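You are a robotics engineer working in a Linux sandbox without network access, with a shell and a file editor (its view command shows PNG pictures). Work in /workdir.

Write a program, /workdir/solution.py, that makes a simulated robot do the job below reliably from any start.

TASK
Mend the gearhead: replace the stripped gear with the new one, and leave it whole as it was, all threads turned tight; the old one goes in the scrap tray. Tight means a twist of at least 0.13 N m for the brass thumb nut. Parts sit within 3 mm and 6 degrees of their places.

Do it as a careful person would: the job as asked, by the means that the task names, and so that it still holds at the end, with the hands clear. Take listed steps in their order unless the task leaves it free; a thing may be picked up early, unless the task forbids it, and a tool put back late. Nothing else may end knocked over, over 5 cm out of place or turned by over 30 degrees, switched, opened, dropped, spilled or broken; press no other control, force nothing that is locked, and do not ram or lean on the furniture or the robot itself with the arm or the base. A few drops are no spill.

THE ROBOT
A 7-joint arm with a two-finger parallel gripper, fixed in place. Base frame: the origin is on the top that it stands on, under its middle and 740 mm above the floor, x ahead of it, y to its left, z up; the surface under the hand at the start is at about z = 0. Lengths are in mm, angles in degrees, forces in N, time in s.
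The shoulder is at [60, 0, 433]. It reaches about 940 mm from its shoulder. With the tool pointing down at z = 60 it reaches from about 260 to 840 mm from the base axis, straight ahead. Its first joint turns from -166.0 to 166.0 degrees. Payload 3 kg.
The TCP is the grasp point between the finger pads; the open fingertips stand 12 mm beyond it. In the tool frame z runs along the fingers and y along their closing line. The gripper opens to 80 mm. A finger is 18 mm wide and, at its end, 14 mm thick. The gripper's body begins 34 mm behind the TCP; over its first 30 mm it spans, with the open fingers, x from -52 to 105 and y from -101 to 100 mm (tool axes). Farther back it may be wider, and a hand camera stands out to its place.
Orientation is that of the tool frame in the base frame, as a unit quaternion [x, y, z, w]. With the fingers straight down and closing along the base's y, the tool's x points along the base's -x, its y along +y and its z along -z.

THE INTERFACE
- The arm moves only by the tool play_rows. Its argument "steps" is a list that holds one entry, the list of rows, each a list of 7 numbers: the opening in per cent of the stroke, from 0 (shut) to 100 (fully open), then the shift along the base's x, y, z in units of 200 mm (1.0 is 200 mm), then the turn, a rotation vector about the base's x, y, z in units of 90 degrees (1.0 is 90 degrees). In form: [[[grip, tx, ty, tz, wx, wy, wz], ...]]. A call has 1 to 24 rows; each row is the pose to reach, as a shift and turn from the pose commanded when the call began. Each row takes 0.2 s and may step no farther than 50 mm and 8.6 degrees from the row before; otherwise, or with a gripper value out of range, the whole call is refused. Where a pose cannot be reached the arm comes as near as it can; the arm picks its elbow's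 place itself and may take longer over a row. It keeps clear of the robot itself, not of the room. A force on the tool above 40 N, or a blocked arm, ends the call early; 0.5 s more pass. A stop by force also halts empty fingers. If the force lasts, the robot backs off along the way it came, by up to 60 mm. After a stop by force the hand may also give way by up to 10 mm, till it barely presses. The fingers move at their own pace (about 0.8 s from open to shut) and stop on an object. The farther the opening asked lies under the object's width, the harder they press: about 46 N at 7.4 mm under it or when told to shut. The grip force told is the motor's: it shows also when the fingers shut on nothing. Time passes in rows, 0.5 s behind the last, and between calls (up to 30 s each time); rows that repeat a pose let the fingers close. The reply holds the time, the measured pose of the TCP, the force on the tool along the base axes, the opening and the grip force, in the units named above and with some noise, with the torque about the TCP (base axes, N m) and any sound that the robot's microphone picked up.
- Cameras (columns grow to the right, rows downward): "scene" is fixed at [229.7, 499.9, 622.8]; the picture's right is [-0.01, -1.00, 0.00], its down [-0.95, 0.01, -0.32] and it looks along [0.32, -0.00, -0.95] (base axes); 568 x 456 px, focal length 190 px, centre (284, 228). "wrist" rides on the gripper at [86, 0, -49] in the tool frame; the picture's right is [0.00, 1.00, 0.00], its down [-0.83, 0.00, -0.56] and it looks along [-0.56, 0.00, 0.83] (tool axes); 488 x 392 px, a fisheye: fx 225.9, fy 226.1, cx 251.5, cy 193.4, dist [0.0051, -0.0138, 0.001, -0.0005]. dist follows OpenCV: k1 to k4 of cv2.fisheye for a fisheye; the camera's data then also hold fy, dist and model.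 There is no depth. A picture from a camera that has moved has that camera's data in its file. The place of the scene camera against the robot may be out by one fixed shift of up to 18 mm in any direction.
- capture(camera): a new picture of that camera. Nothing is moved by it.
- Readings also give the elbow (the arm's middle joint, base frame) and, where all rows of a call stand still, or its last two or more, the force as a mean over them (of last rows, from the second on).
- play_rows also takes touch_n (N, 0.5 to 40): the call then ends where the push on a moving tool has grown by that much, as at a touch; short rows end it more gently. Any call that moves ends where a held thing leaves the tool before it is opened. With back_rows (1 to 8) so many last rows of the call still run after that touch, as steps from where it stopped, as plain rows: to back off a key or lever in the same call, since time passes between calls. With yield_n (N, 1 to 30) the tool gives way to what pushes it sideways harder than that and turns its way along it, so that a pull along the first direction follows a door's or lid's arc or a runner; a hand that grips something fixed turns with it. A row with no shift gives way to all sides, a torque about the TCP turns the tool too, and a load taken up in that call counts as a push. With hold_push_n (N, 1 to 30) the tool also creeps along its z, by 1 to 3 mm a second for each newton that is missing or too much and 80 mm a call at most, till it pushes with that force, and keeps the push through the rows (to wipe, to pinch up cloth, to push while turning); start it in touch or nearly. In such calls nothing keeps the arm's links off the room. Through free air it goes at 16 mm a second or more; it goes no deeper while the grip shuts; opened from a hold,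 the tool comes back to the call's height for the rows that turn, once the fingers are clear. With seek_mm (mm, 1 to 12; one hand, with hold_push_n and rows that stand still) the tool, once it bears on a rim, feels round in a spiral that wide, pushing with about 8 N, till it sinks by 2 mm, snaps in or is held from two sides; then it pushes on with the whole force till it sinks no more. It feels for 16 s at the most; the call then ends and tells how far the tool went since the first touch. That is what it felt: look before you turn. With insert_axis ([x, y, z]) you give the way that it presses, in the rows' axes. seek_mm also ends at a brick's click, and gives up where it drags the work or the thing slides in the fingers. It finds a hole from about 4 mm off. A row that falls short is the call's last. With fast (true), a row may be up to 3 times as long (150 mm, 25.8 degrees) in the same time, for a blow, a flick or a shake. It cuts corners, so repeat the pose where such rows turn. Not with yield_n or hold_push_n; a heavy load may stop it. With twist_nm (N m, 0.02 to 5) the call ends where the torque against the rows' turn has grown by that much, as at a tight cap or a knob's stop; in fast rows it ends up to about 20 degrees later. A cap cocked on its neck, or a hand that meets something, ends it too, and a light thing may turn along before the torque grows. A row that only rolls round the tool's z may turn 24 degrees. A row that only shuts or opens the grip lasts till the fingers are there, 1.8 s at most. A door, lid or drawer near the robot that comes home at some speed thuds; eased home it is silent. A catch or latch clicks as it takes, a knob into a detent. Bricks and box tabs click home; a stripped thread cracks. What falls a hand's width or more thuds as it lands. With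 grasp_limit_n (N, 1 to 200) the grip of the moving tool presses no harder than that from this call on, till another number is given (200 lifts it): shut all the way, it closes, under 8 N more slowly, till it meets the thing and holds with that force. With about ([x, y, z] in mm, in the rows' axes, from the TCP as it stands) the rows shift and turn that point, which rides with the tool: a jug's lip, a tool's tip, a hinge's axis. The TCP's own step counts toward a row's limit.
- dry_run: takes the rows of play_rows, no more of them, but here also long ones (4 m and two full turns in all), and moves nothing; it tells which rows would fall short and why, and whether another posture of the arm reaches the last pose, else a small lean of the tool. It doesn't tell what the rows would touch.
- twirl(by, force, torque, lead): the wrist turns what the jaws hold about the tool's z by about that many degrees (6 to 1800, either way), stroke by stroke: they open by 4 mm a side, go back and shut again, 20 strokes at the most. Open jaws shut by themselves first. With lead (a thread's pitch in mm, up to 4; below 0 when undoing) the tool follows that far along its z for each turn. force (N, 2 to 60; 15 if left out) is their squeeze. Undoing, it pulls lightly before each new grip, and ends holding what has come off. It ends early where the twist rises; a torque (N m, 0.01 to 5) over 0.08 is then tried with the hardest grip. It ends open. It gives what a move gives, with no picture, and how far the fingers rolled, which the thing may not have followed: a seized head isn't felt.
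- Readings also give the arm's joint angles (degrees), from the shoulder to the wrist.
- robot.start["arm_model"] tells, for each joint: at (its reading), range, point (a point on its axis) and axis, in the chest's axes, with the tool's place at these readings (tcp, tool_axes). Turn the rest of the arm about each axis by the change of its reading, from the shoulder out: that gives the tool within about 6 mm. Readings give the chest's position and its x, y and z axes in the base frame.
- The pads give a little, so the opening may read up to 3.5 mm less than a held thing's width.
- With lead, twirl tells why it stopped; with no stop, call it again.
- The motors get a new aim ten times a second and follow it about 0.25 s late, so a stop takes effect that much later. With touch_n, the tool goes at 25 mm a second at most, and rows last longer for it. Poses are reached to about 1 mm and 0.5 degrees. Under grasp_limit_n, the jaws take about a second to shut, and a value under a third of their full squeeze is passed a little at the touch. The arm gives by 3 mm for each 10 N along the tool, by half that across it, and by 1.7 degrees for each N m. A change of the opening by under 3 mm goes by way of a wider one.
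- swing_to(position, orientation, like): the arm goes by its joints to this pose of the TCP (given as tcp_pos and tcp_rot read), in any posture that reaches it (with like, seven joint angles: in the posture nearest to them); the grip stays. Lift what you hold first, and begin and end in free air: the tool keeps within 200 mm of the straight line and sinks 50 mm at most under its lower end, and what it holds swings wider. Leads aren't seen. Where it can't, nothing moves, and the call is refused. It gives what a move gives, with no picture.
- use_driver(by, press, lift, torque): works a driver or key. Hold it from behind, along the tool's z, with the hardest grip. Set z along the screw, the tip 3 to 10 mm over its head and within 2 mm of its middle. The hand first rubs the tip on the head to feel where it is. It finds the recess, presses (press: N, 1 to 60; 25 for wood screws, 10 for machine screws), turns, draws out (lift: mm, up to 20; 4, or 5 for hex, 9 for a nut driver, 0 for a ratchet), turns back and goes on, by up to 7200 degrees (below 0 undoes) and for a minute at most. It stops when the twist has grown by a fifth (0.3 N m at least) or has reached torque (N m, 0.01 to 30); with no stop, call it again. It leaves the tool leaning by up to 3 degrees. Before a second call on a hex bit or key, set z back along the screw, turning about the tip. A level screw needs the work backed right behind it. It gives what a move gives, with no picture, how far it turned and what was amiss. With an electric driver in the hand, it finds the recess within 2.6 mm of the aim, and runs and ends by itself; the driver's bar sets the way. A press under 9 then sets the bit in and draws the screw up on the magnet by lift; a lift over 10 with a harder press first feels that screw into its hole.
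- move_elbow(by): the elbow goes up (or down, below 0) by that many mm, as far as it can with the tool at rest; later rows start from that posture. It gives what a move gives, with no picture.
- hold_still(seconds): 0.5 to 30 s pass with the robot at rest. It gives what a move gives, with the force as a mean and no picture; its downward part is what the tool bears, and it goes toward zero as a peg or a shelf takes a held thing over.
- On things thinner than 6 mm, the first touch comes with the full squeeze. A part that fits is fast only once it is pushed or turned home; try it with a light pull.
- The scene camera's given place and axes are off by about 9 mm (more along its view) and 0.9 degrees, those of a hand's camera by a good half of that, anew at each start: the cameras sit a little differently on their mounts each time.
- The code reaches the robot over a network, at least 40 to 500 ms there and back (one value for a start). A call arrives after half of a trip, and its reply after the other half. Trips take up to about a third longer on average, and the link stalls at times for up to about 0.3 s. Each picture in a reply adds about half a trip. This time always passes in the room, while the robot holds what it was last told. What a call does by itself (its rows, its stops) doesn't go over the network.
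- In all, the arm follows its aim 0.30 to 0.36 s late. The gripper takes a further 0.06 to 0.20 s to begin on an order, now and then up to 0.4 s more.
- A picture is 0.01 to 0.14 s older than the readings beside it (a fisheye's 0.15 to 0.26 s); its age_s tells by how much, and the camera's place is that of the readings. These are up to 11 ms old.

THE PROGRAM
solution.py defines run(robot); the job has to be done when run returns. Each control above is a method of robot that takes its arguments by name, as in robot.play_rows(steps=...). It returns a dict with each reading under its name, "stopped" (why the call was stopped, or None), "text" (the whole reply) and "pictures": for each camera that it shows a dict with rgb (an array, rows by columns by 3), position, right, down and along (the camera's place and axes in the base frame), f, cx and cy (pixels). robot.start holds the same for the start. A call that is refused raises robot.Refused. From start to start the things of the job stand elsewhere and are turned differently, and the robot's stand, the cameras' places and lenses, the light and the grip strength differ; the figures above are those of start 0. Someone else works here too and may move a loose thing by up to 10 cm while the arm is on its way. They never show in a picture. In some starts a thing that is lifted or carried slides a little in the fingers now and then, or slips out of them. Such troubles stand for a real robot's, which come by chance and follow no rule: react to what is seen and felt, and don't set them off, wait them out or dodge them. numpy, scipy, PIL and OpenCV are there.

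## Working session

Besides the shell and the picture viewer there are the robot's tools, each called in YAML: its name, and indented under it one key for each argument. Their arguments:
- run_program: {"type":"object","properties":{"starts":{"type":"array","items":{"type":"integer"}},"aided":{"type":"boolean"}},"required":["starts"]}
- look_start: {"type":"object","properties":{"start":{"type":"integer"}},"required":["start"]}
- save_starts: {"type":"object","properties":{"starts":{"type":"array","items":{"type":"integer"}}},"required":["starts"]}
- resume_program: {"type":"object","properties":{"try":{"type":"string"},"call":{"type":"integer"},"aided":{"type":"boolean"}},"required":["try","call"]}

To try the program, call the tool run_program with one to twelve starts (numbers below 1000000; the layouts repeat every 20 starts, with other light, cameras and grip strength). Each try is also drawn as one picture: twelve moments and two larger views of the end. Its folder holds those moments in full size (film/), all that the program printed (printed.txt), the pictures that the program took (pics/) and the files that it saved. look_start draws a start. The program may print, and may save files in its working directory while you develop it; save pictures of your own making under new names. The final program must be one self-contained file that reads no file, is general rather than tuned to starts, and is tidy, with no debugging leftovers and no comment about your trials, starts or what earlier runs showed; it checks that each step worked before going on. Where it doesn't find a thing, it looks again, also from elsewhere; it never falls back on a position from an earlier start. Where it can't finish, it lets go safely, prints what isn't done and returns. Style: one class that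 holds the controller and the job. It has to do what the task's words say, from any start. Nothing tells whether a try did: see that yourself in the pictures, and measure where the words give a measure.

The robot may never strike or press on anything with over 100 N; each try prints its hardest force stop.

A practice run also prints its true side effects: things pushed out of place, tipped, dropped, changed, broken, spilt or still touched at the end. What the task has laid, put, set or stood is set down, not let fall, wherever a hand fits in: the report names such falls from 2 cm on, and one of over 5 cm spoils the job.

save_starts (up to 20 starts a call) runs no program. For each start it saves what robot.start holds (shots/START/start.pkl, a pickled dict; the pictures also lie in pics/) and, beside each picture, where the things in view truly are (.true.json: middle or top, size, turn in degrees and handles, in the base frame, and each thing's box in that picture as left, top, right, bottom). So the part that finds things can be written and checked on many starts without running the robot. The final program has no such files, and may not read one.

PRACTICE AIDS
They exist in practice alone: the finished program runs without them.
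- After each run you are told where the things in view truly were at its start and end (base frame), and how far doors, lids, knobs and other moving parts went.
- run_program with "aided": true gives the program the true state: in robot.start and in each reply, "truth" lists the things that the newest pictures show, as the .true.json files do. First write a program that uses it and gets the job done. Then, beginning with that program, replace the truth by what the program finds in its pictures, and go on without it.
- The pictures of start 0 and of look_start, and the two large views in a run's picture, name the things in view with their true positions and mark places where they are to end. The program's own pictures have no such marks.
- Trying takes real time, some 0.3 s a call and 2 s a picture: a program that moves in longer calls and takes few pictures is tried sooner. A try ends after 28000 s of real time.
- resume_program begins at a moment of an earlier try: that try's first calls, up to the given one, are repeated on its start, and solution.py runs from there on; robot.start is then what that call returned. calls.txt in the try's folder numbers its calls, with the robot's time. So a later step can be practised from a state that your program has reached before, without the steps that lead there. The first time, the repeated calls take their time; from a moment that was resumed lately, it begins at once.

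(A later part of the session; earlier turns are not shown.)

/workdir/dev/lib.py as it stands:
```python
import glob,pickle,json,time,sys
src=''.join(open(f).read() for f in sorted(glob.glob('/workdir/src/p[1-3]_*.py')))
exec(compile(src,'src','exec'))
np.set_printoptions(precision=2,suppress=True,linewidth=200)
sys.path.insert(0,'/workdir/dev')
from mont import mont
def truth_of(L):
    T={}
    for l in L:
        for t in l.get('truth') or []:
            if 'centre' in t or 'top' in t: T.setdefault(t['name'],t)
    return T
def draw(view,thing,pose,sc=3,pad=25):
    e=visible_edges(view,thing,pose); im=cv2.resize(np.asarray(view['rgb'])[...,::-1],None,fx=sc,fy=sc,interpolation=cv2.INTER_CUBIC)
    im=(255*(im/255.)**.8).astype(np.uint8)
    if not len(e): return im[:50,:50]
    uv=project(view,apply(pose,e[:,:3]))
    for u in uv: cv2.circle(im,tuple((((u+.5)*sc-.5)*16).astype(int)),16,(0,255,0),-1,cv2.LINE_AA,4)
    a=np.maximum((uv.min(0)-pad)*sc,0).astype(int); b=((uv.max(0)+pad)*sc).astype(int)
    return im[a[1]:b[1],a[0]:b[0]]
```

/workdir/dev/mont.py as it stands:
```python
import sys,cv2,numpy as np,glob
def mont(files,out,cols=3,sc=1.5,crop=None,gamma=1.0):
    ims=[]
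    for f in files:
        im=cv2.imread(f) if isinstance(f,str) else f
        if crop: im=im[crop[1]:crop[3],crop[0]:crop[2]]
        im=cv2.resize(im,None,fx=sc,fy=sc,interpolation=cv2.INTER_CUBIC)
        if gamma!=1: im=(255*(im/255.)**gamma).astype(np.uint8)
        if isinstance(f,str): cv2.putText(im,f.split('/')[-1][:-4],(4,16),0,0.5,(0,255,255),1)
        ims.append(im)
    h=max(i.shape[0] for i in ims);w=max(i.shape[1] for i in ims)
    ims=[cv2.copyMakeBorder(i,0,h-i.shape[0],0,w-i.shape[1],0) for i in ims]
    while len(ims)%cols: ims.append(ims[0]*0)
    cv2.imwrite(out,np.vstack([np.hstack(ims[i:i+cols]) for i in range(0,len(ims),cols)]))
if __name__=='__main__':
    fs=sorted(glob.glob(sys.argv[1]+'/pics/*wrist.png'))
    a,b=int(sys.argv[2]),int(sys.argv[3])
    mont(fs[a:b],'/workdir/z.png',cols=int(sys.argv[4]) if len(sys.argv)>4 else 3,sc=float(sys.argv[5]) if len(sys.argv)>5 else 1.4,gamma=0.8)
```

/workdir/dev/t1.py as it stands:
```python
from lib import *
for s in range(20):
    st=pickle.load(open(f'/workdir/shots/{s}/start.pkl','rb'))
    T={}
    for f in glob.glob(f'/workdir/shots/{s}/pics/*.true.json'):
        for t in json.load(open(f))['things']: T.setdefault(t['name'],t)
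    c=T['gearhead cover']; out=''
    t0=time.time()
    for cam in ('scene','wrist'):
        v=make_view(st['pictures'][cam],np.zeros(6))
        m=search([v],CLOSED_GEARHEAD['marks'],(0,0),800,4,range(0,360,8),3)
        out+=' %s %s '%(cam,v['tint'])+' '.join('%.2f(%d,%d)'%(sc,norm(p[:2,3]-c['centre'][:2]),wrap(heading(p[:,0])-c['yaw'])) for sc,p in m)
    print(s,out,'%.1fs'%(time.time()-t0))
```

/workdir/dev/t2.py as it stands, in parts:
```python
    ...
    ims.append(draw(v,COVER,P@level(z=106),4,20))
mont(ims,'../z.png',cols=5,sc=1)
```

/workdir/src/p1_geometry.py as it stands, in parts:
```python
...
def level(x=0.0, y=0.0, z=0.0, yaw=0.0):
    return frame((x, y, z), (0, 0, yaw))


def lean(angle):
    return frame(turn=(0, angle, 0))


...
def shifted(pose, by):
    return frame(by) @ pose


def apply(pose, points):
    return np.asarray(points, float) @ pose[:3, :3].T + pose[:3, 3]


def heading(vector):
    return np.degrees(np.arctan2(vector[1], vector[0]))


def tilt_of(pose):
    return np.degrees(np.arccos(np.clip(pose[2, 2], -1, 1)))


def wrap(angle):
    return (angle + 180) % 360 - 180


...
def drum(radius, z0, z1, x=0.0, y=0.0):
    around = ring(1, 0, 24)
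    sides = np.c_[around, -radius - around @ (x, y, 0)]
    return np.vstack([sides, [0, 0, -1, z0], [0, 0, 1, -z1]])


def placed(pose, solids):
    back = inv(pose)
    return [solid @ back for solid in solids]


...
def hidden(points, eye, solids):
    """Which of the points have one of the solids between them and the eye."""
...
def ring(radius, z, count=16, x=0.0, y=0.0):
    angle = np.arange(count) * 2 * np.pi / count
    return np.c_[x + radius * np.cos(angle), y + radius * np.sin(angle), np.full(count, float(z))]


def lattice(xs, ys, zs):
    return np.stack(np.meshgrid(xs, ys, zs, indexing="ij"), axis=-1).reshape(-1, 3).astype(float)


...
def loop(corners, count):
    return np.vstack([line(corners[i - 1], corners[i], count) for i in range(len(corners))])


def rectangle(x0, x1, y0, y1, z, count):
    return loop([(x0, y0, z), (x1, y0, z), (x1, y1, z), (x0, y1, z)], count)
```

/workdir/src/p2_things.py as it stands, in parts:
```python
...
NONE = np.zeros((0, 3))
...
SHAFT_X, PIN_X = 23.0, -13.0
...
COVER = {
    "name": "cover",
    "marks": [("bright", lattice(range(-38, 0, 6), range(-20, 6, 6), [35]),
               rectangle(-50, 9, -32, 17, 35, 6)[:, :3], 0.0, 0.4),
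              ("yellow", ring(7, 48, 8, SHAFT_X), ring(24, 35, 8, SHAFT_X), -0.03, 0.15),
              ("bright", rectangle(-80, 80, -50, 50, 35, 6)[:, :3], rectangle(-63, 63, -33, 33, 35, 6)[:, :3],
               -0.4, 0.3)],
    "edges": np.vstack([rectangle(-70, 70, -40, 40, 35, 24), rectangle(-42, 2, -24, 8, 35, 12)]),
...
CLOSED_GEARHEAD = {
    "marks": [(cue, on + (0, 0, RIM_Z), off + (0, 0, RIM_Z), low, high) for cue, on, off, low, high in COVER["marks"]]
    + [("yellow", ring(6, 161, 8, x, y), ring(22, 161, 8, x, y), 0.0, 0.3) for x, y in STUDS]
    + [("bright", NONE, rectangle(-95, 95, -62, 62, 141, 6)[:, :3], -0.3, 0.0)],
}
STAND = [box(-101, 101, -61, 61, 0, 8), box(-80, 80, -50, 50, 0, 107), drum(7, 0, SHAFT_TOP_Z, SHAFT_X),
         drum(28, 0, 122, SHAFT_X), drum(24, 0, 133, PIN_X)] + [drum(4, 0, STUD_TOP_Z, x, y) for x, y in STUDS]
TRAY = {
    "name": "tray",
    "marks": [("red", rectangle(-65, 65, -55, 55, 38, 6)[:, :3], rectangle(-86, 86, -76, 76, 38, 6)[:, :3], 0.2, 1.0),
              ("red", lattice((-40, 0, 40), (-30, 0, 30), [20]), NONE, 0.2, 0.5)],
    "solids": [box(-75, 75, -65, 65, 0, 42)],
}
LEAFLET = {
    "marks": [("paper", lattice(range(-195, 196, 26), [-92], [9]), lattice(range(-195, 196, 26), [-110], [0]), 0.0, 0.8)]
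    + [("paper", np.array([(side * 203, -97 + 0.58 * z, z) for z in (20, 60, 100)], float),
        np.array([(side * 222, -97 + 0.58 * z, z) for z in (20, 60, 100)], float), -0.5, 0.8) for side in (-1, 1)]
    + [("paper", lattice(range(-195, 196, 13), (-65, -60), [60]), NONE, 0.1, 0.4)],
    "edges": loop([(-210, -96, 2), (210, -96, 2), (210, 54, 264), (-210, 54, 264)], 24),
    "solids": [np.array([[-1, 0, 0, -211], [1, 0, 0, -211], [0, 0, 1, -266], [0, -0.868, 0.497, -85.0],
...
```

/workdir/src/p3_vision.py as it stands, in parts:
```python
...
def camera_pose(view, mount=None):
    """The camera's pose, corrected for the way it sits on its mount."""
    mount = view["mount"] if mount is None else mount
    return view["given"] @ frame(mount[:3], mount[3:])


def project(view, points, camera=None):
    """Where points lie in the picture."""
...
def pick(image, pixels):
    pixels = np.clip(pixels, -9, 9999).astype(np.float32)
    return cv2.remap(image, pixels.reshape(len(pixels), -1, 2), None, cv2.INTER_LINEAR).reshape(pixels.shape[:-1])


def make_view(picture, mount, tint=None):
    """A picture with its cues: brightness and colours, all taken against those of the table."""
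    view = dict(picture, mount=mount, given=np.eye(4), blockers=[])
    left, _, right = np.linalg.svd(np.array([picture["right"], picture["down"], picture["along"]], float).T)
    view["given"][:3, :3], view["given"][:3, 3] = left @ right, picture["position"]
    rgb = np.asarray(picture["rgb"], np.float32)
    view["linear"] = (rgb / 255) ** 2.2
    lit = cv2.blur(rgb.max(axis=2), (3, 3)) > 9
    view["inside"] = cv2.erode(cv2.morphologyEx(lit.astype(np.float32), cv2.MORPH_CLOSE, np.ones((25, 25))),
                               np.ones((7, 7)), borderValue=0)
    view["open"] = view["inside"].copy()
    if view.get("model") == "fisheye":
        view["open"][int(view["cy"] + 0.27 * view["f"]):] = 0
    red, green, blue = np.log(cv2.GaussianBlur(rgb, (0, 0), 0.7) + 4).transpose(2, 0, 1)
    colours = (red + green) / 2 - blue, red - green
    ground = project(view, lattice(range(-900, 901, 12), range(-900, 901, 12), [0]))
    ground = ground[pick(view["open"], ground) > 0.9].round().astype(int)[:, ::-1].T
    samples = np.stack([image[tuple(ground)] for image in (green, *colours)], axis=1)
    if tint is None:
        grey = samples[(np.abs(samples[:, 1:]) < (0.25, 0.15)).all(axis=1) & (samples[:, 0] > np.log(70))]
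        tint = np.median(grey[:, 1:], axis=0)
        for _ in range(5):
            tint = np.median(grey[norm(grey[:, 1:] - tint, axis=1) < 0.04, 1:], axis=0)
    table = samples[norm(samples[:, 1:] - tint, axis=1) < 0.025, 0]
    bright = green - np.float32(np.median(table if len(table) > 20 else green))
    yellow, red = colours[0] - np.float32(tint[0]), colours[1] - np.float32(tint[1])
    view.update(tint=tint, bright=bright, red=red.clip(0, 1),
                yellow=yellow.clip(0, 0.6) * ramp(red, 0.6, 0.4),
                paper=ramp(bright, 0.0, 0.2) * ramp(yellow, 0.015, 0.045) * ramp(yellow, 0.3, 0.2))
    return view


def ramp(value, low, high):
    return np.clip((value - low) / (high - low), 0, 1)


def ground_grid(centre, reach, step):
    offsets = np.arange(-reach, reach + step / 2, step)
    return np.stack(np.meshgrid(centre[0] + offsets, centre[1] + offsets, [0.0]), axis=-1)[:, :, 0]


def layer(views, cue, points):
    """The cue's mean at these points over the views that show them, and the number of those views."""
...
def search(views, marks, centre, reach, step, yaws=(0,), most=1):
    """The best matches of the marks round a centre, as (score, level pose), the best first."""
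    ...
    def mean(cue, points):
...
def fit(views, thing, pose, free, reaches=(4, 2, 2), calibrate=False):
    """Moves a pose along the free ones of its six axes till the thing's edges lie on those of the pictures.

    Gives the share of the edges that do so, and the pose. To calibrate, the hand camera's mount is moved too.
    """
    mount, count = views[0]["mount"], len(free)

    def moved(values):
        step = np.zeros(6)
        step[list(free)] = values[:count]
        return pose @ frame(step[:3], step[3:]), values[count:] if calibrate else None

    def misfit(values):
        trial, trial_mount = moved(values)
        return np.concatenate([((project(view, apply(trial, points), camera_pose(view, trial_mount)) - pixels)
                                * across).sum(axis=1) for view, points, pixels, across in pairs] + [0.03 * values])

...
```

View /workdir/z.png

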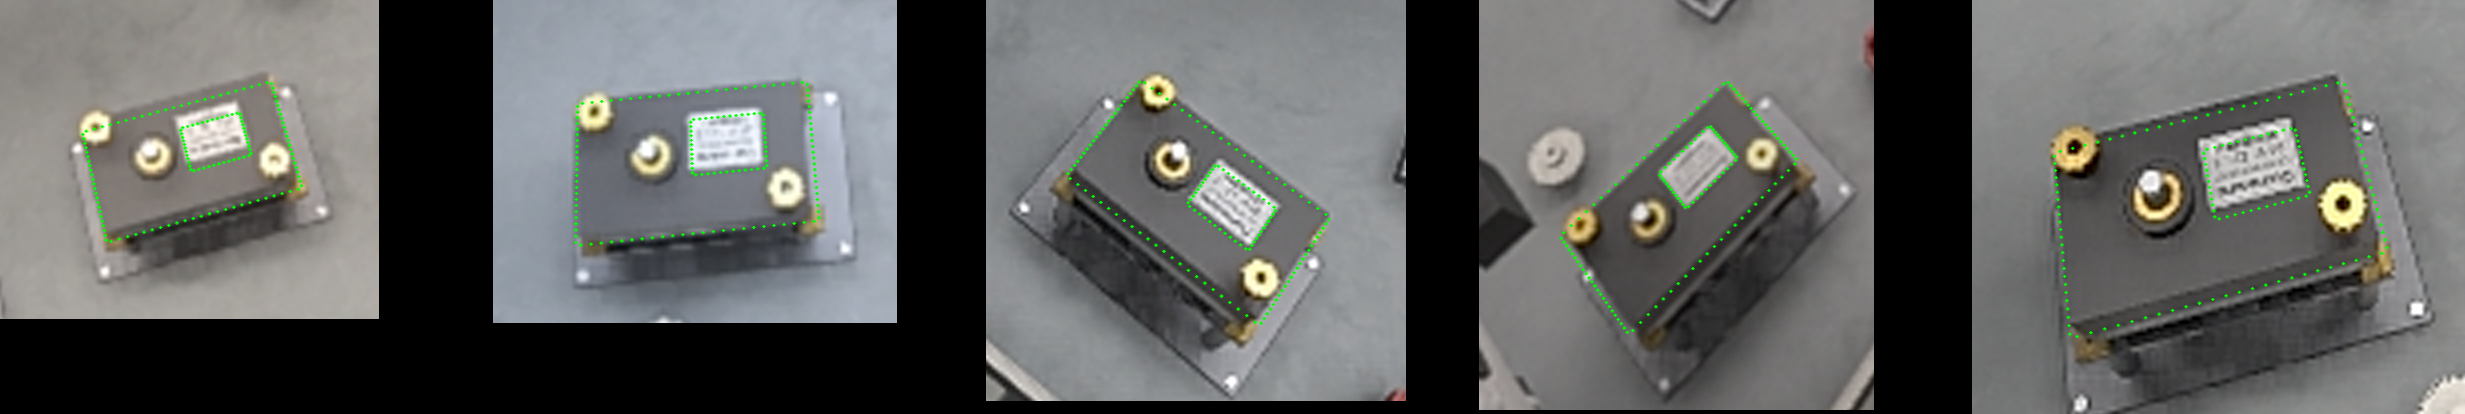

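```bash
cd /workdir && python3 - <<'E'
import re
p='src/p3_vision.py'; s=open(p).read()
s=s.replace('''                yellow=yellow.clip(0, 0.6) * ramp(red, 0.6, 0.4),
''','''                brass=ramp(yellow, 0.09, 0.26) * ramp(red, 0.6, 0.4) * ramp(red, -0.08, -0.02),
                grey=ramp(np.hypot(yellow, red), 0.12, 0.06) * ramp(bright, 0.35, 0.2),
''')
open(p,'w').write(s)
p='src/p2_things.py'; s=open(p).read()
s=s.replace('("yellow", ring(7, 48, 8, SHAFT_X), ring(24, 35, 8, SHAFT_X), -0.03, 0.15)','("brass", ring(8, 48, 8, SHAFT_X), ring(24, 35, 8, SHAFT_X), -0.05, 0.5)')
s=s.replace('''("yellow", ring(6, 161, 8, x, y), ring(22, 161, 8, x, y), 0.0, 0.3)''','''("brass", ring(6, 161, 8, x, y), ring(22, 161, 8, x, y), 0.0, 0.6)''')
s=s.replace('''("bright", NONE, rectangle(-95, 95, -62, 62, 141, 6)[:, :3], -0.3, 0.0)''','''("grey", rectangle(-95, 95, -62, 62, 141, 6)[:, :3], NONE, 0.3, 0.7)''')
s=s.replace("-0.4, 0.3)","-0.4, 0.15)")
open(p,'w').write(s)
E
cd dev && python3 t1.py | sed 's/\[[^]]*\]//g'
```

```text
0  scene  0.92(6,2) 0.17(130,26) 0.03(186,122) wrist  0.87(7,2) 0.22(628,41) 0.06(116,-142) 4.5s
1  scene  0.83(8,2) 0.27(191,26) 0.05(647,114) wrist  0.27(753,-158) 0.07(110,-158) 0.01(173,-142) 4.8s
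2  scene  0.88(6,4) 0.16(211,-148) 0.05(243,-92) wrist  0.83(4,4) 0.06(132,60) 0.04(215,140) 4.7s
3  scene  0.90(10,0) 0.03(137,40) 0.01(255,128) wrist  0.86(4,0) 0.16(172,-167) 0.09(572,-127) 4.5s
4  scene  0.90(7,2) 0.15(155,17) 0.04(130,-142) wrist  0.07(247,-110) 0.06(128,-46) 0.00(197,162) 5.2s
5  scene  0.91(20,2) 0.22(925,41) 0.14(824,-77) wrist  0.84(5,2) 0.24(850,41) 0.06(121,-77) 5.0s
6  scene  0.93(14,2) 0.20(986,41) 0.14(885,-77) wrist  0.68(12,2) 0.28(942,34) 0.09(235,-158) 4.6s
7  scene  0.87(24,2) 0.24(915,98) 0.03(208,-166) wrist  0.81(12,2) 0.24(600,41) 0.03(156,-150) 4.2s
8  scene  0.85(3,-1) 0.18(813,-105) 0.17(937,-177) wrist  0.77(9,-1) 0.22(791,-1) 0.10(159,-169) 4.8s
9  scene  0.92(8,2) 0.20(165,26) 0.16(905,-158) wrist  0.71(4,2) 0.31(853,34) 0.06(138,-86) 5.0s
10  scene  0.93(10,2) 0.19(160,26) 0.02(135,178) wrist  0.85(10,2) 0.16(594,41) 0.03(127,170) 4.9s
11  scene  0.86(6,-1) 0.24(815,-113) 0.07(157,-9) wrist  0.85(7,-1) 0.16(687,95) 0.08(269,-73) 4.6s
12  scene  0.54(12,2) 0.28(195,26) 0.06(674,114) wrist  0.15(736,49) 0.09(119,170) 0.03(59,58) 4.8s
13  scene  0.77(5,15) 0.32(666,-1) 0.12(165,31) wrist  0.90(11,-1) 0.08(194,23) 0.03(675,-25) 4.3s
14  scene  0.84(21,2) 0.49(1288,17) 0.22(1071,-158) wrist  0.00(556,-86) 0.00(1606,90) 0.00(1606,90) 4.6s
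15  scene  0.92(25,2) 0.33(174,26) 0.02(197,178) wrist  0.64(8,2) 0.07(203,-86) 0.05(122,-46) 5.2s
16  scene  0.87(8,0) 0.06(114,-8) 0.06(192,-152) wrist  0.36(80,104) 0.01(190,-15) 0.00(492,-64) 5.1s
17  scene  0.92(4,2) 0.34(990,-166) 0.21(1229,-174) wrist  0.21(599,41) 0.06(68,49) 0.02(162,-142) 4.9s
18  scene  0.85(28,-4) 0.12(280,-148) 0.08(101,28) wrist  0.79(5,4) 0.07(220,-156) 0.05(151,28) 4.5s
19  scene  0.90(10,2) 0.27(127,26) 0.13(988,49) wrist  0.35(740,-134) 0.03(180,-134) 0.00(678,-102) 5.0s
```

```bash
cd /workdir && cat >> src/p2_things.py <<'E'

BORE = 3.0


def round_part(name, drums, cue, rests, grip_z, widest):
    """rests: the tilts at which it can lie on the table; grip_z: the TCP's height over its underside when held."""
    radius, bottom, top = drums[widest]
    middle = (bottom + top) / 2
    return {"name": name, "drums": drums, "rests": rests, "grip_z": grip_z, "widest": drums[widest],
            "solids": [drum(*each) for each in drums],
            "marks": [(cue, ring(0.55 * radius, middle, 10), ring(radius + 10, middle), 0.0, 0.7)]}


GEAR_DRUMS = ((11.0, 0.0, 12.0), (22.2, 12.0, 22.0), (9.0, 22.0, 34.0))
NEW_GEAR = round_part("new gear", GEAR_DRUMS, "paper", (0, 42, 90, 139, 180), 35.0, 1)
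OLD_GEAR = round_part("stripped gear", GEAR_DRUMS, "tan", (0, 42, 90, 139, 180), 35.0, 1)
NUT = round_part("thumb nut", ((7.5, 0.0, 10.0), (9.8, 10.0, 24.0)), "brass", (0, 78, 90, 180), 24.0, 1)
E
cd dev && cat > t3.py <<'E'
from lib import *
cal={}
for r in sorted(glob.glob('/workdir/runs/010_*')):
    L=pickle.load(open(r+'/log.pkl','rb')); T=truth_of(L); c=T['gearhead cover']
    t0=time.time()
    mount=np.zeros(6); tint=make_view(L[1]['pic'],mount)['tint']
    V=[make_view(L[i]['pic'],mount,tint) for i in (2,3,4,5,6,7,9)]
    sc,P=search(V[:3],CLOSED_GEARHEAD['marks'],np.array(c['centre'])+10,100,3,range(0,360,5))[0]
    q1,C=fit(V[:3],COVER,P@level(z=106),(0,1,5),(8,5,3,2),True); m1=mount.copy()
    q2,C=fit(V[:6],COVER,C,(0,1,2,5),(6,3,2,2),True)
    G=C@level(z=-C[2,3])
    print(r[18:],'%.2f %.2f %.2f'%(sc,q1,q2),'mount',mount,'err',C[:3,3]-[*c['centre'][:2],106],'%.2f'%wrap(heading(C[:,0])-c['yaw']),'%.1fs'%(time.time()-t0)); cal[r]=mount.copy()
    t0=time.time()
    for v in V: v['blockers']=placed(G,STAND)+placed(C,COVER['solids'])
    sl,Lf=search(V[:3],LEAFLET['marks'],G[:2,3],500,7,range(0,360,4))[0]; l=T['leaflet']
    e0=Lf[:2,3]-l['centre'][:2]; y0=wrap(heading(Lf[:,0])-l['yaw'])
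    ql,Lf=fit(V[:3],LEAFLET,Lf,(0,1,5),(6,4,2))
    st,Tr=search(V[:3],TRAY['marks'],G[:2,3],500,4,range(0,180,6))[0]
    for v in V: v['blockers']+=placed(Lf,LEAFLET['solids'])
    m=search(V[:3],NEW_GEAR['marks'],G[:2,3],500,3,most=2)
    print('     leaf %.2f'%sl,e0,'%.0f'%y0,'%.2f'%ql,apply(inv(level(*l['centre'][:2],0,l['yaw'])),Lf[:3,3]),'%.1f'%wrap(heading(Lf[:,0])-l['yaw']),'tray %.2f'%st,Tr[:2,3]-T['scrap tray']['top'][:2],'gear',['%.2f(%d)'%(s,norm(p[:2,3]-T['new gear']['centre'][:2])) for s,p in m],'%.1fs'%(time.time()-t0))
pickle.dump(cal,open('cal.pkl','wb'))
E
python3 t3.py
```

```text
start1 0.82 0.87 0.85 mount [ -5.11 -23.32  18.42  -0.43   2.34  -3.83] err [ -0.32   0.26 -28.96] 4.18 2.2s
     leaf 0.53 [141.68 298.26] -46 0.30 [-297.3   137.69    0.  ] -45.3 tray 0.59 [-24.32 -29.74] gear ['0.93(404)', '0.92(134)'] 34.4s
start10 0.83 0.85 0.83 mount [-6.83  3.21  3.44 -0.37  2.   -3.09] err [ 0.28 -0.13 -1.49] 3.22 2.1s
     leaf 0.50 [11.28 20.87] -1 0.88 [-14.73   3.53   0.  ] 3.1 tray 0.86 [-11.72  -2.13] gear ['0.80(176)', '0.74(444)'] 30.7s
start11 0.87 0.86 0.85 mount [ 8.61  0.9   6.02  0.18 -4.97  8.9 ] err [-0.44 -0.09 -5.91] -10.02 2.0s
     leaf 0.54 [-32.44 -18.09] -11 0.61 [ 37.83 -12.19   0.  ] -10.0 tray 0.87 [ 14.56 -44.09] gear ['0.97(28)', '0.74(343)'] 30.5s
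start12 0.83 0.84 0.86 mount [-24.43   1.69  -9.68  -0.19   9.83 -14.72] err [ 0.44 -0.37  5.19] 17.64 2.1s
     leaf 0.55 [200.44 475.63] -2 0.31 [-470.71  189.01    0.  ] -2.8 tray 0.86 [-75.56  -2.37] gear ['0.95(603)', '0.92(58)'] 31.3s
start2 0.92 0.84 0.84 mount [ -0.71 -15.04  25.94   0.58  -0.42   1.24] err [ -0.35  -0.3  -30.09] -1.26 1.4s
     leaf 0.53 [-0.35 -2.3 ] -6 0.37 [4.75 4.86 0.  ] -4.5 tray 0.61 [-26.35   7.7 ] gear ['0.97(8)', '0.94(377)'] 30.4s
start26 0.85 0.84 0.84 mount [-3.6   7.46 -5.67 -0.62  1.03 -1.2 ] err [-0.24 -0.14  8.77] 1.89 2.0s
     leaf 0.48 [93.76 39.86] 132 0.25 [-35.59  99.23   0.  ] 130.9 tray 0.87 [-8.24  1.86] gear ['0.94(436)', '0.93(337)'] 32.0s
start3 0.88 0.82 0.83 mount [-0.83 -6.83 -5.02 -0.79 -0.58  0.34] err [ 0.6  -0.8  -7.75] -0.47 2.1s
     leaf 0.58 [-1.4  2.2] -2 0.56 [ 4.57 -3.3   0.  ] -0.3 tray 0.87 [10.6 -0.8] gear ['0.97(5)', '0.74(255)'] 32.0s
start4 0.45 0.84 0.85 mount [ 3.12  1.99  4.4  -0.83 -3.54  5.28] err [0.2  0.52 1.26] -6.42 2.0s
     leaf 0.00 [-713.8  -414.48] 93 0.23 [ 439.97 -686.66    0.  ] 92.0 tray 0.87 [28.2  -9.48] gear ['0.28(407)', '0.10(424)'] 30.7s
start5 0.71 0.84 0.85 mount [-9.3   2.82  3.66 -0.51  1.69 -1.91] err [ 0.51 -0.75 -0.37] 2.67 2.4s
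     leaf 0.49 [-0.49 15.25] 2 0.75 [-11.56  -1.78   0.  ] 2.8 tray 0.86 [-11.49  -2.75] gear ['0.97(8)', '0.76(353)'] 31.1s
start7 0.60 0.86 0.85 mount [ 7.43  0.29 -2.66 -0.96 -1.23  1.85] err [ 0.11  0.48 -7.46] -1.94 1.9s
     leaf 0.51 [ 3.11 -6.52] -3 0.58 [10.58 -2.49  0.  ] -2.0 tray 0.86 [  8.11 -13.52] gear ['0.95(8)', '0.79(89)'] 30.0s
start8 0.88 0.81 0.83 mount [-6.3   7.56 -3.58  0.43  3.57 -5.  ] err [ 0.02 -0.88  8.21] 6.00 1.5s
     leaf 0.44 [287.02 148.12] -45 0.35 [-312.67   96.31    0.  ] -43.6 tray 0.86 [-12.98  19.12] gear ['0.97(15)', '0.90(579)'] 31.1s
start9 0.91 0.87 0.88 mount [ 4.49 -0.16  2.86  0.1  -2.42  3.16] err [ 0.13 -0.81 -0.67] -3.78 1.7s
     leaf 0.55 [  2.13 -12.81] -6 0.75 [17.73  0.5   0.  ] -3.9 tray 0.86 [ 16.13 -10.81] gear ['0.87(3)', '0.79(272)'] 31.7s
```

```bash
cd /workdir && python3 - <<'E'
p='src/p3_vision.py'; s=open(p).read()
s=s.replace("+ [0.03 * values])","+ [weights * values])")
s=s.replace('''    mount, count = views[0]["mount"], len(free)
''','''    mount, count = views[0]["mount"], len(free)
    weights = np.r_[np.full(count, 0.03), (0.05, 0.05, 0.05, 0.4, 0.4, 0.4) if calibrate else []]
''')
open(p,'w').write(s)
p='dev/t3.py'; s=open(p).read()
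s=s.replace("fit(V[:6],COVER,C,(0,1,2,5)","fit(V,COVER,C,(0,1,5)").replace("placed(G,STAND)+placed(C,COVER['solids'])","placed(G,[box(-80,80,-50,50,0,150)])")
s=s.replace("cal[r]=mount.copy()","cal[r]=(mount.copy(),G)")
open(p,'w').write(s)
E
cd dev; python3 t3.py
```

```text
start1 0.82 0.87 0.85 mount [ 1.7  -7.14 -5.75 -0.43 -0.04 -0.19] err [-0.32  0.15  0.  ] -0.23 2.2s
     leaf 0.45 [ 1.68 -2.85] -2 0.63 [-1.03  1.2   0.  ] -0.8 tray 0.85 [-0.32 -5.85] gear ['0.91(9)', '0.77(211)'] 3.7s
start10 0.83 0.85 0.81 mount [-2.14  3.86  2.09 -0.36  0.15 -0.41] err [ 0.29 -0.13  0.  ] -0.03 1.2s
     leaf 0.47 [123.29 223.87] -57 0.33 [-230.38  111.43    0.  ] -57.0 tray 0.87 [ 0.29 -6.13] gear ['0.96(364)', '0.94(556)'] 2.5s
start11 0.87 0.86 0.84 mount [-5.47  4.19  0.84  0.3   0.58  0.57] err [-0.44 -0.05  0.  ] 0.02 1.8s
     leaf 0.56 [296.56  79.95] -51 0.41 [-270.08  130.98    0.  ] -51.3 tray 0.87 [-5.44 -4.05] gear ['0.97(4)', '0.92(303)'] 2.8s
start12 0.83 0.84 0.85 mount [ 3.78 -3.66 -7.03 -0.13 -0.08 -0.15] err [ 0.58 -0.42  0.  ] 0.04 1.4s
     leaf 0.47 [193.58 314.58] -54 0.28 [-324.73  197.35    0.  ] -52.9 tray 0.86 [ 0.58 -6.42] gear ['0.94(367)', '0.93(10)'] 3.0s
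start2 0.92 0.84 0.82 mount [-2.54  1.99  1.09  0.62  0.29  0.26] err [-0.33 -0.3   0.  ] -0.08 1.4s
     leaf 0.51 [ 265.67 -121.3 ] -58 0.32 [-252.75  144.67    0.  ] -57.1 tray 0.86 [-2.33 -0.3 ] gear ['0.97(0)', '0.95(566)'] 3.6s
start26 0.85 0.83 0.85 mount [-0.95  2.4   1.5  -0.65 -0.03  0.42] err [-0.26 -0.17  0.  ] -0.07 1.7s
     leaf 0.48 [2.74 4.83] -4 0.62 [-0.63  0.09  0.  ] -0.2 tray 0.87 [-0.26 -6.17] gear ['0.82(10)', '0.79(115)'] 3.3s
start3 0.88 0.82 0.84 mount [ -1.78  -2.26 -11.52  -0.74  -0.26  -0.06] err [ 0.57 -0.8   0.  ] 0.05 2.0s
     leaf 0.56 [306.57 135.2 ] 42 0.36 [316.67 126.33   0.  ] 41.9 tray 0.89 [ 6.57 -0.8 ] gear ['0.97(3)', '0.90(290)'] 3.8s
start4 0.45 0.84 0.84 mount [-6.14  1.55  5.6  -0.81  0.15 -0.04] err [0.27 0.53 0.  ] 0.05 2.1s
     leaf 0.00 [-713.73 -414.47] 93 0.31 [ 453.68 -681.33    0.  ] 93.2 tray 0.87 [ 0.27 -1.47] gear ['0.26(427)', '0.07(448)'] 3.5s
start5 0.71 0.83 0.85 mount [-5.26  2.7   3.08 -0.54  0.1   0.33] err [ 0.5  -0.75  0.  ] -0.08 2.0s
     leaf 0.44 [-0.5   8.25] -2 0.67 [-0.95  1.47  0.  ] -0.1 tray 0.86 [ 0.5  -6.75] gear ['0.97(0)', '0.75(403)'] 3.6s
start7 0.60 0.86 0.86 mount [ 4.29  4.42 -8.98 -0.93 -0.07  0.25] err [0.14 0.5  0.  ] 0.01 2.0s
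     leaf 0.44 [115.14 245.5 ] -51 0.28 [-241.57  115.72    0.  ] -50.7 tray 0.87 [ 0.14 -5.5 ] gear ['0.96(3)', '0.94(77)'] 3.5s
start8 0.88 0.81 0.83 mount [ 2.28  2.66  3.05  0.39  0.21 -0.06] err [-0.01 -0.88  0.  ] 0.02 1.6s
     leaf 0.45 [6.99 8.12] -5 0.67 [-1.55 -0.43  0.  ] -0.3 tray 0.87 [-5.01 -4.88] gear ['0.97(2)', '0.77(295)'] 3.4s
start9 0.91 0.87 0.87 mount [-0.93  0.12  2.25  0.08 -0.35  0.15] err [ 0.17 -0.8   0.  ] -0.11 2.0s
     leaf 0.55 [142.17 274.2 ] -50 0.32 [-279.87  140.22    0.  ] -48.8 tray 0.86 [ 0.17 -6.8 ] gear ['0.94(398)', '0.91(293)'] 3.6s
```

```bash
cd /workdir && python3 - <<'E'
p='src/p3_vision.py'; s=open(p).read()
a=s.index("    ground = project(view, lattice"); b=s.index("    table = samples")
s=s[:a]+'''    ground = project(view, ground_grid(around[:2], around[2], 8).reshape(-1, 3))
    ground = ground[pick(view["open"], ground) > 0.9].round().astype(int)[:, ::-1].T
    samples = np.stack([image[tuple(ground)] for image in (green, *colours)], axis=1)
    if tint is None:
        grey = samples[(np.abs(samples[:, 1:]) < (0.25, 0.15)).all(axis=1) & (samples[:, 0] > np.log(60)), 1:]
        modes = grey[::len(grey) // 100 + 1] if len(grey) else np.zeros((1, 2))
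        tint = max(modes, key=lambda mode: (norm(grey - mode, axis=1) < 0.02).sum())
'''+s[b:]
s=s.replace("def make_view(picture, mount, tint=None):","def make_view(picture, mount, tint=None, around=(0, 0, 800)):")
open(p,'w').write(s)
E
cd dev; cat > t4.py <<'E'
from lib import *
cal=pickle.load(open('cal.pkl','rb')); ims=[]
for r in sorted(cal):
    L=pickle.load(open(r+'/log.pkl','rb')); T=truth_of(L); mount,G=cal[r]
    ts=[make_view(L[i]['pic'],mount,None,(*G[:2,3],250))['tint'] for i in (2,3,4)]
    print(r[18:],np.ravel(ts))
    if r[-2:] not in('10','t4','t7'): continue
    V=[make_view(L[i]['pic'],mount,ts[0]) for i in (2,3,4)]
    for v in V: v['blockers']=placed(G,[box(-80,80,-50,50,0,150)])
    g=apply(G,ground_grid((0,50),450,2))[::-1]
    ims.append((255*layer(V,'paper',g+(0,0,9))[0]).astype(np.uint8)[...,None].repeat(3,2))
    for v in V[:2]: ims.append((255*v['paper']).astype(np.uint8)[...,None].repeat(3,2))
mont(ims,'../z.png',cols=3,sc=.9)
E
python3 t4.py
```

```text
start1 [-0.11 -0.07 -0.1  -0.07 -0.1  -0.07]
start10 [-0.06 -0.06 -0.06 -0.06 -0.06 -0.06]Traceback (most recent call last):
  File "/workdir/dev/t4.py", line 8, in <module>
    V=[make_view(L[i]['pic'],mount,ts[0]) for i in (2,3,4)]
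       ~~~~~~~~~^^^^^^^^^^^^^^^^^^^^^^^^^
  File "src", line 225, in make_view
  File "src", line 206, in pick
cv2.error: OpenCV(4.12.0) /io/opencv/modules/imgproc/src/imgwarp.cpp:1713: error: (-215:Assertion failed) dst.cols < SHRT_MAX && dst.rows < SHRT_MAX && src.cols < SHRT_MAX && src.rows < SHRT_MAX in function 'remap'
```

View /workdir/z.png

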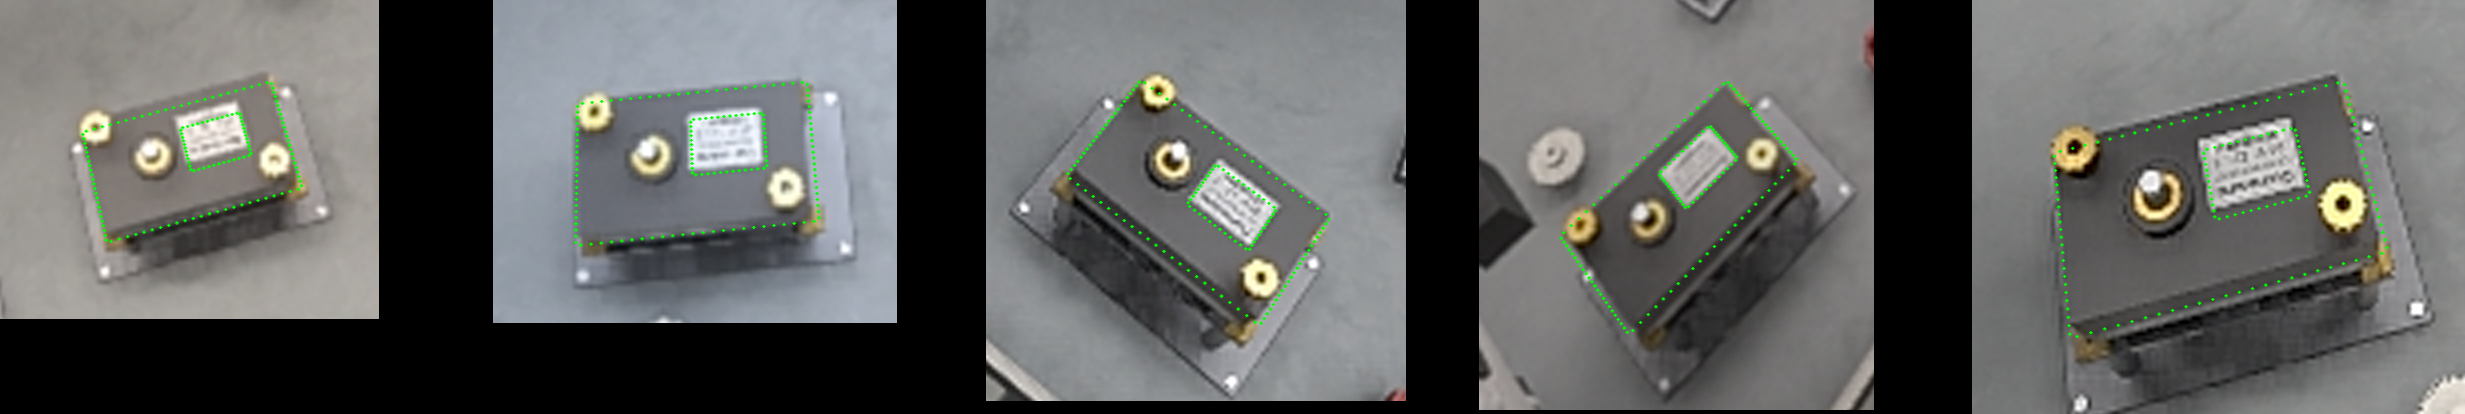

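```bash
cd /workdir && sed -i 's/ground_grid(around\[:2\], around\[2\], 8).reshape(-1, 3))/ground_grid(around[:2], around[2], 8))/' src/p3_vision.py && cd dev && python3 t4.py
```

```text
start1 [-0.11 -0.07 -0.1  -0.07 -0.1  -0.07]
start10 [-0.06 -0.06 -0.06 -0.06 -0.06 -0.06]
start11 [ 0.03 -0.01  0.03 -0.01  0.03 -0.01]
start12 [0.06 0.02 0.06 0.02 0.06 0.02]
start2 [-0.    0.01  0.    0.02  0.    0.01]
start26 [-0.03 -0.06 -0.03 -0.06 -0.04 -0.06]
start3 [-0.05  0.   -0.05 -0.   -0.05  0.  ]
start4 [0.03 0.04 0.03 0.04 0.03 0.04]
start5 [ 0.03 -0.02  0.03 -0.02  0.03 -0.02]
start7 [0.03 0.02 0.03 0.02 0.03 0.02]
start8 [-0.04  0.01 -0.03  0.01 -0.04  0.01]
start9 [-0.03 -0.05 -0.03 -0.05 -0.03 -0.05]
```

View /workdir/z.png

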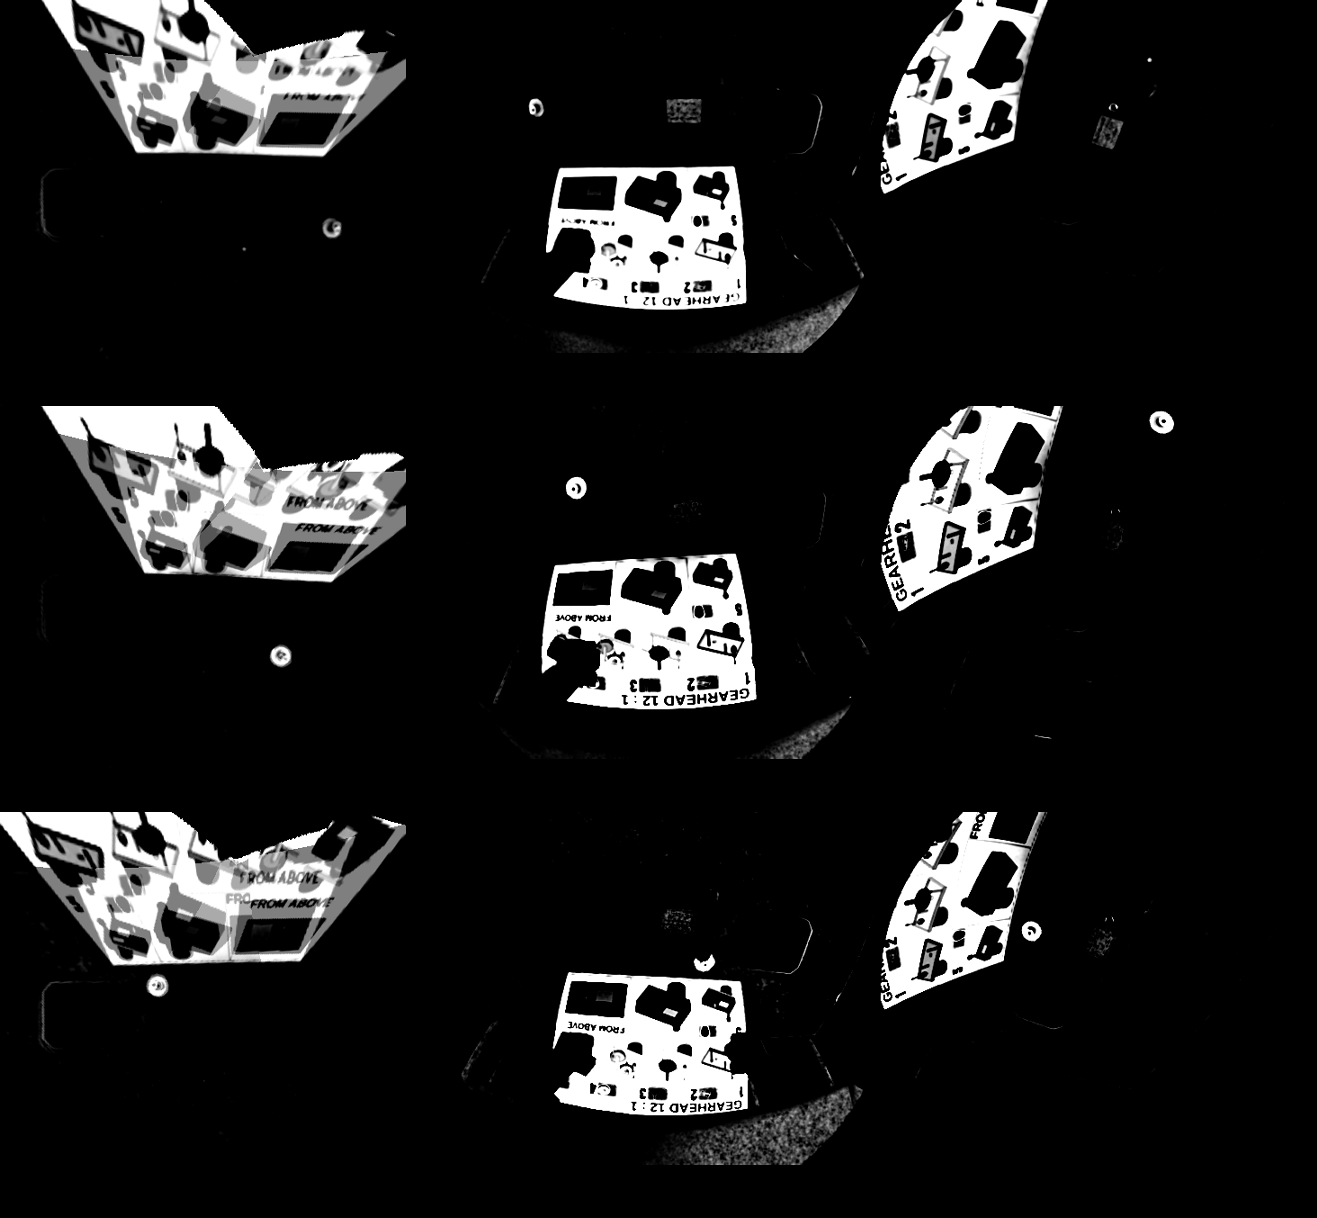

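```bash
cd /workdir && python3 - <<'E'
p='src/p2_things.py'; s=open(p).read()
a=s.index("LEAFLET = {"); b=s.index('    "edges": loop([(-210')
s=s[:a]+'''

def on_leaflet(xs, zs):
    """Points in the plane of the leaflet's slanting front."""
    return np.array([(x, -97 + 0.573 * z, z) for x in xs for z in zs], float)


LEAFLET = {
    "marks": [("paper", on_leaflet(range(-195, 196, 26), [9]), on_leaflet(range(-195, 196, 26), [-12]), 0.1, 0.9),
              ("paper", on_leaflet(range(-195, 196, 26), [120]), NONE, 0.1, 0.6)]
    + [("paper", on_leaflet([side * 200], (9, 45, 80, 120)), on_leaflet([side * 226], (9, 45, 80, 120)), -0.1, 0.9)
       for side in (-1, 1)],
'''+s[b:]
open(p,'w').write(s)
p='dev/t3.py'; s=open(p).read()
s=s.replace("tint=make_view(L[1]['pic'],mount)['tint']","tint=make_view(L[2]['pic'],mount,None,(*c['centre'][:2],250))['tint']")
open(p,'w').write(s)
E
cd dev; python3 t3.py | grep leaf
```

```text
     leaf 0.70 [ 1.68 -2.85] -2 0.63 [-1.03  1.2   0.  ] -0.8 tray 0.85 [-0.32 -5.85] gear ['0.93(5)', '0.76(211)'] 3.7s
     leaf 0.69 [ 4.29 -0.13] -1 0.75 [-1.03  1.54  0.  ] -0.2 tray 0.87 [ 0.29 -2.13] gear ['0.83(4)', '0.78(397)'] 3.0s
     leaf 0.63 [2.56 2.95] 1 0.77 [ 0.06 -1.2   0.  ] -0.2 tray 0.87 [-5.44 -4.05] gear ['0.97(4)', '0.78(306)'] 2.9s
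     leaf 0.68 [ 4.58 -0.42] -2 0.64 [-0.65  1.43  0.  ] 0.0 tray 0.87 [ 0.58 -6.42] gear ['0.93(10)', '0.76(312)'] 3.4s
     leaf 0.59 [-0.33 -2.3 ] 2 0.72 [-0.02  0.68  0.  ] 0.7 tray 0.86 [-2.33 -0.3 ] gear ['0.97(0)', '0.70(344)'] 3.3s
     leaf 0.68 [ 2.74 -9.17] 0 0.62 [-0.61  0.09  0.  ] -0.2 tray 0.87 [-0.26 -6.17] gear ['0.86(10)', '0.80(115)'] 2.8s
     leaf 0.67 [-1.43  2.2 ] -2 0.79 [ 0.38 -0.21  0.  ] 0.2 tray 0.89 [ 6.57 -0.8 ] gear ['0.97(3)', '0.77(256)'] 3.5s
     leaf 0.62 [ 0.27 -1.47] 1 0.74 [-1.15  0.4   0.  ] 0.4 tray 0.87 [ 0.27 -1.47] gear ['0.96(2)', '0.75(185)'] 3.7s
     leaf 0.63 [-0.5   1.25] 2 0.68 [1.17 0.62 0.  ] 0.2 tray 0.86 [ 0.5  -6.75] gear ['0.97(0)', '0.74(399)'] 3.6s
     leaf 0.64 [3.14 0.5 ] 1 0.70 [-1.33  0.36  0.  ] 0.1 tray 0.87 [ 0.14 -5.5 ] gear ['0.96(3)', '0.78(98)'] 3.5s
     leaf 0.68 [6.99 1.12] -1 0.71 [-1.27  0.82  0.  ] 0.3 tray 0.87 [-5.01 -4.88] gear ['0.97(2)', '0.77(295)'] 3.5s
     leaf 0.67 [ 2.17 -5.8 ] -2 0.65 [-0.    0.68  0.  ] -0.3 tray 0.86 [ 0.17 -6.8 ] gear ['0.86(8)', '0.76(105)'] 3.5s
```

```bash
cd /workdir && python3 - <<'E'
p='src/p3_vision.py'; s=open(p).read()
s=s.replace('''                paper=ramp(''','''                tan=ramp(yellow, 0.15, 0.3) * ramp(red, 0.5, 0.35) * ramp(red, -0.08, -0.02),
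                paper=ramp(''')
s+='''

def resting(part, middle, floor, tilt, azimuth=0.0):
    """The pose of a round part that lies on a floor at this tilt, its widest drum's middle over a given place."""
    pose = level(yaw=azimuth) @ lean(tilt)
    rims = np.vstack([ring(radius, z) for radius, *ends in part["drums"] for z in ends])
    return shifted(pose, np.r_[middle[:2] - middle_of(part, pose)[:2], floor - apply(pose, rims)[:, 2].min()])


def middle_of(part, pose):
    return apply(pose, (0, 0, np.mean(part["widest"][1:])))


def overlap(views, part, pose):
    """How well a round part's outline at this pose covers the patch of its colour, from 0 to 1."""
    both = either = 1e-6
    for view in views:
        camera, middle = camera_pose(view), middle_of(part, pose)
        offsets = np.linspace(-2, 2, 25) * part["widest"][0]
        behind = middle + 1.2 * part["drums"][-1][2] * (middle - camera[:3, 3]) / norm(middle - camera[:3, 3])
        points = behind + lattice(offsets, offsets, [0]) @ camera[:3, :3].T
        covered = hidden(points, camera[:3, 3], placed(pose, part["solids"]))
        colour = pick(view[part["marks"][0][0]], project(view, points, camera))
        both, either = both + np.minimum(colour, covered).sum(), either + np.maximum(colour, covered).sum()
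    return both / either


def measure_part(views, part, middle, floor):
    """Tries each way in which a round part can lie near this place. Gives the best one's merit and pose."""
    def refined(pose, reaches):
        share, pose = fit(views, part, pose, (0, 1, 2, 3, 4), reaches)
        return share * overlap(views, part, pose), pose

    guesses = [resting(part, middle, floor, tilt, azimuth) for tilt in part["rests"]
               for azimuth in (range(0, 360, 30) if tilt % 180 else [0])]
    guesses.sort(key=lambda pose: -overlap(views, part, pose) - (tilt_of(pose) % 180 < 1))
    return max((refined(pose, (6, 4, 2, 2)) for pose in guesses[:12]), key=lambda result: result[0])
'''
open(p,'w').write(s)
E
cd dev; cat > t5.py <<'E'
from lib import *
m0=np.zeros(6)
def load(r): return pickle.load(open(f'/workdir/runs/{r}/log.pkl','rb'))
L=load('003_start0'); tint=make_view(L[0]['pic'],m0,None,(270,480,250))['tint']
V=[make_view(L[i]['pic'],m0,tint) for i in (0,1,2,3,4,7)]
print(fit(V,COVER,level(270,480,106,-90),(0,1,5),(8,5,3,2,2),True),m0); np.save('mount0b.npy',m0)
cal=pickle.load(open('cal.pkl','rb')); ims=[]
for r,idx,part,c,fl in (('003_start0',(9,10),NEW_GEAR,(509,240),0),('008_start0',(8,9),NEW_GEAR,(509,240),0),('008_start0',(7,),OLD_GEAR,(310,730),4),('006_start0',(12,25),NUT,(150,440),0),('006_start0',(14,20),NUT,(150,440),0),('010_start26',(3,6,9),NEW_GEAR,(399,318),0),('010_start1',(6,9),NEW_GEAR,(378,393),0),('006_start0',(22,25),OLD_GEAR,(270,493),98)):
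    L=load(r); m=cal['/workdir/runs/'+r][0] if r[:3]=='010' else m0
    t=make_view(L[2]['pic'],m,None,(*c,250))['tint'] if r[:3]=='010' else tint
    V=[make_view(L[i]['pic'],m,t) for i in idx]
    t0=time.time()
    s,P=search(V,[(a,b+(0,0,fl),d+(0,0,fl),e,f) for a,b,d,e,f in part['marks']],c,40,1.5)[0]
    q,Q=measure_part(V,part,P[:3,3],fl)
    tr=[(x['centre'],x['tilt']) for i in idx for x in L[i]['truth'] if 'centre' in x and norm(np.array(x['centre'][:2])-c)<20 and x['size'][0]<60][:1]
    print(r,idx,'%.2f'%s,P[:2,3],'q %.2f ov %.2f'%(q,overlap(V,part,Q)),apply(Q,(0,0,part['drums'][-1][2]/2)),'tilt %.1f'%tilt_of(Q),tr,'%.1fs'%(time.time()-t0))
    ims+=[draw(v,part,Q,4,10) for v in V]
mont(ims,'../z.png',cols=6,sc=1)
E
python3 t5.py
```

```text
(0.8298094841438703, array([[  0.  ,   1.  ,   0.  , 269.66],
       [ -1.  ,   0.  ,   0.  , 480.37],
       [  0.  ,   0.  ,   1.  , 106.  ],
       [  0.  ,   0.  ,   0.  ,   1.  ]])) [1.58 4.62 0.27 0.44 0.31 0.  ]
003_start0 (9, 10) 0.97 [510.5 235.5] q 0.41 ov 0.61 [507.14 240.39  16.79] tilt 0.7 [([509.0, 240.0, 17.0], 0)] 2.7s
008_start0 (8, 9) 0.89 [510.5 235.5] q 0.24 ov 0.47 [508.49 239.01  17.11] tilt 3.3 [([509.0, 240.0, 17.0], 0)] 4.2s
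008_start0 (7,) 0.97 [311.5 721. ] q 0.23 ov 0.72 [312.31 724.04  15.59] tilt 170.3 [([312.0, 729.0, 21.0], 0)] 2.4s
006_start0 (12, 25) 0.97 [151.5 437. ] q 0.48 ov 0.79 [149.26 439.19   8.75] tilt 3.7 [([150.0, 440.0, 12.0], 0)] 3.4s
006_start0 (14, 20) 0.97 [144. 440.] q 0.42 ov 0.73 [145.47 440.68  14.41] tilt 9.0 [([150.0, 440.0, 12.0], 0)] 3.0s
010_start26 (3, 6, 9) 0.93 [403.5 318. ] q 0.11 ov 0.22 [399.17 318.13   9.43] tilt 84.0 [([399.0, 318.0, 18.0], 42)] 3.6s
010_start1 (6, 9) 0.90 [378. 402.] q 0.23 ov 0.46 [380.6  395.22  10.43] tilt 159.1 [([378.0, 393.0, 17.0], 0)] 3.9s
006_start0 (22, 25) 0.96 [273.  488.5] q 0.24 ov 0.69 [274.66 490.34 114.19] tilt 4.5 [([270.0, 493.0, 115.0], 0)] 4.0s
```

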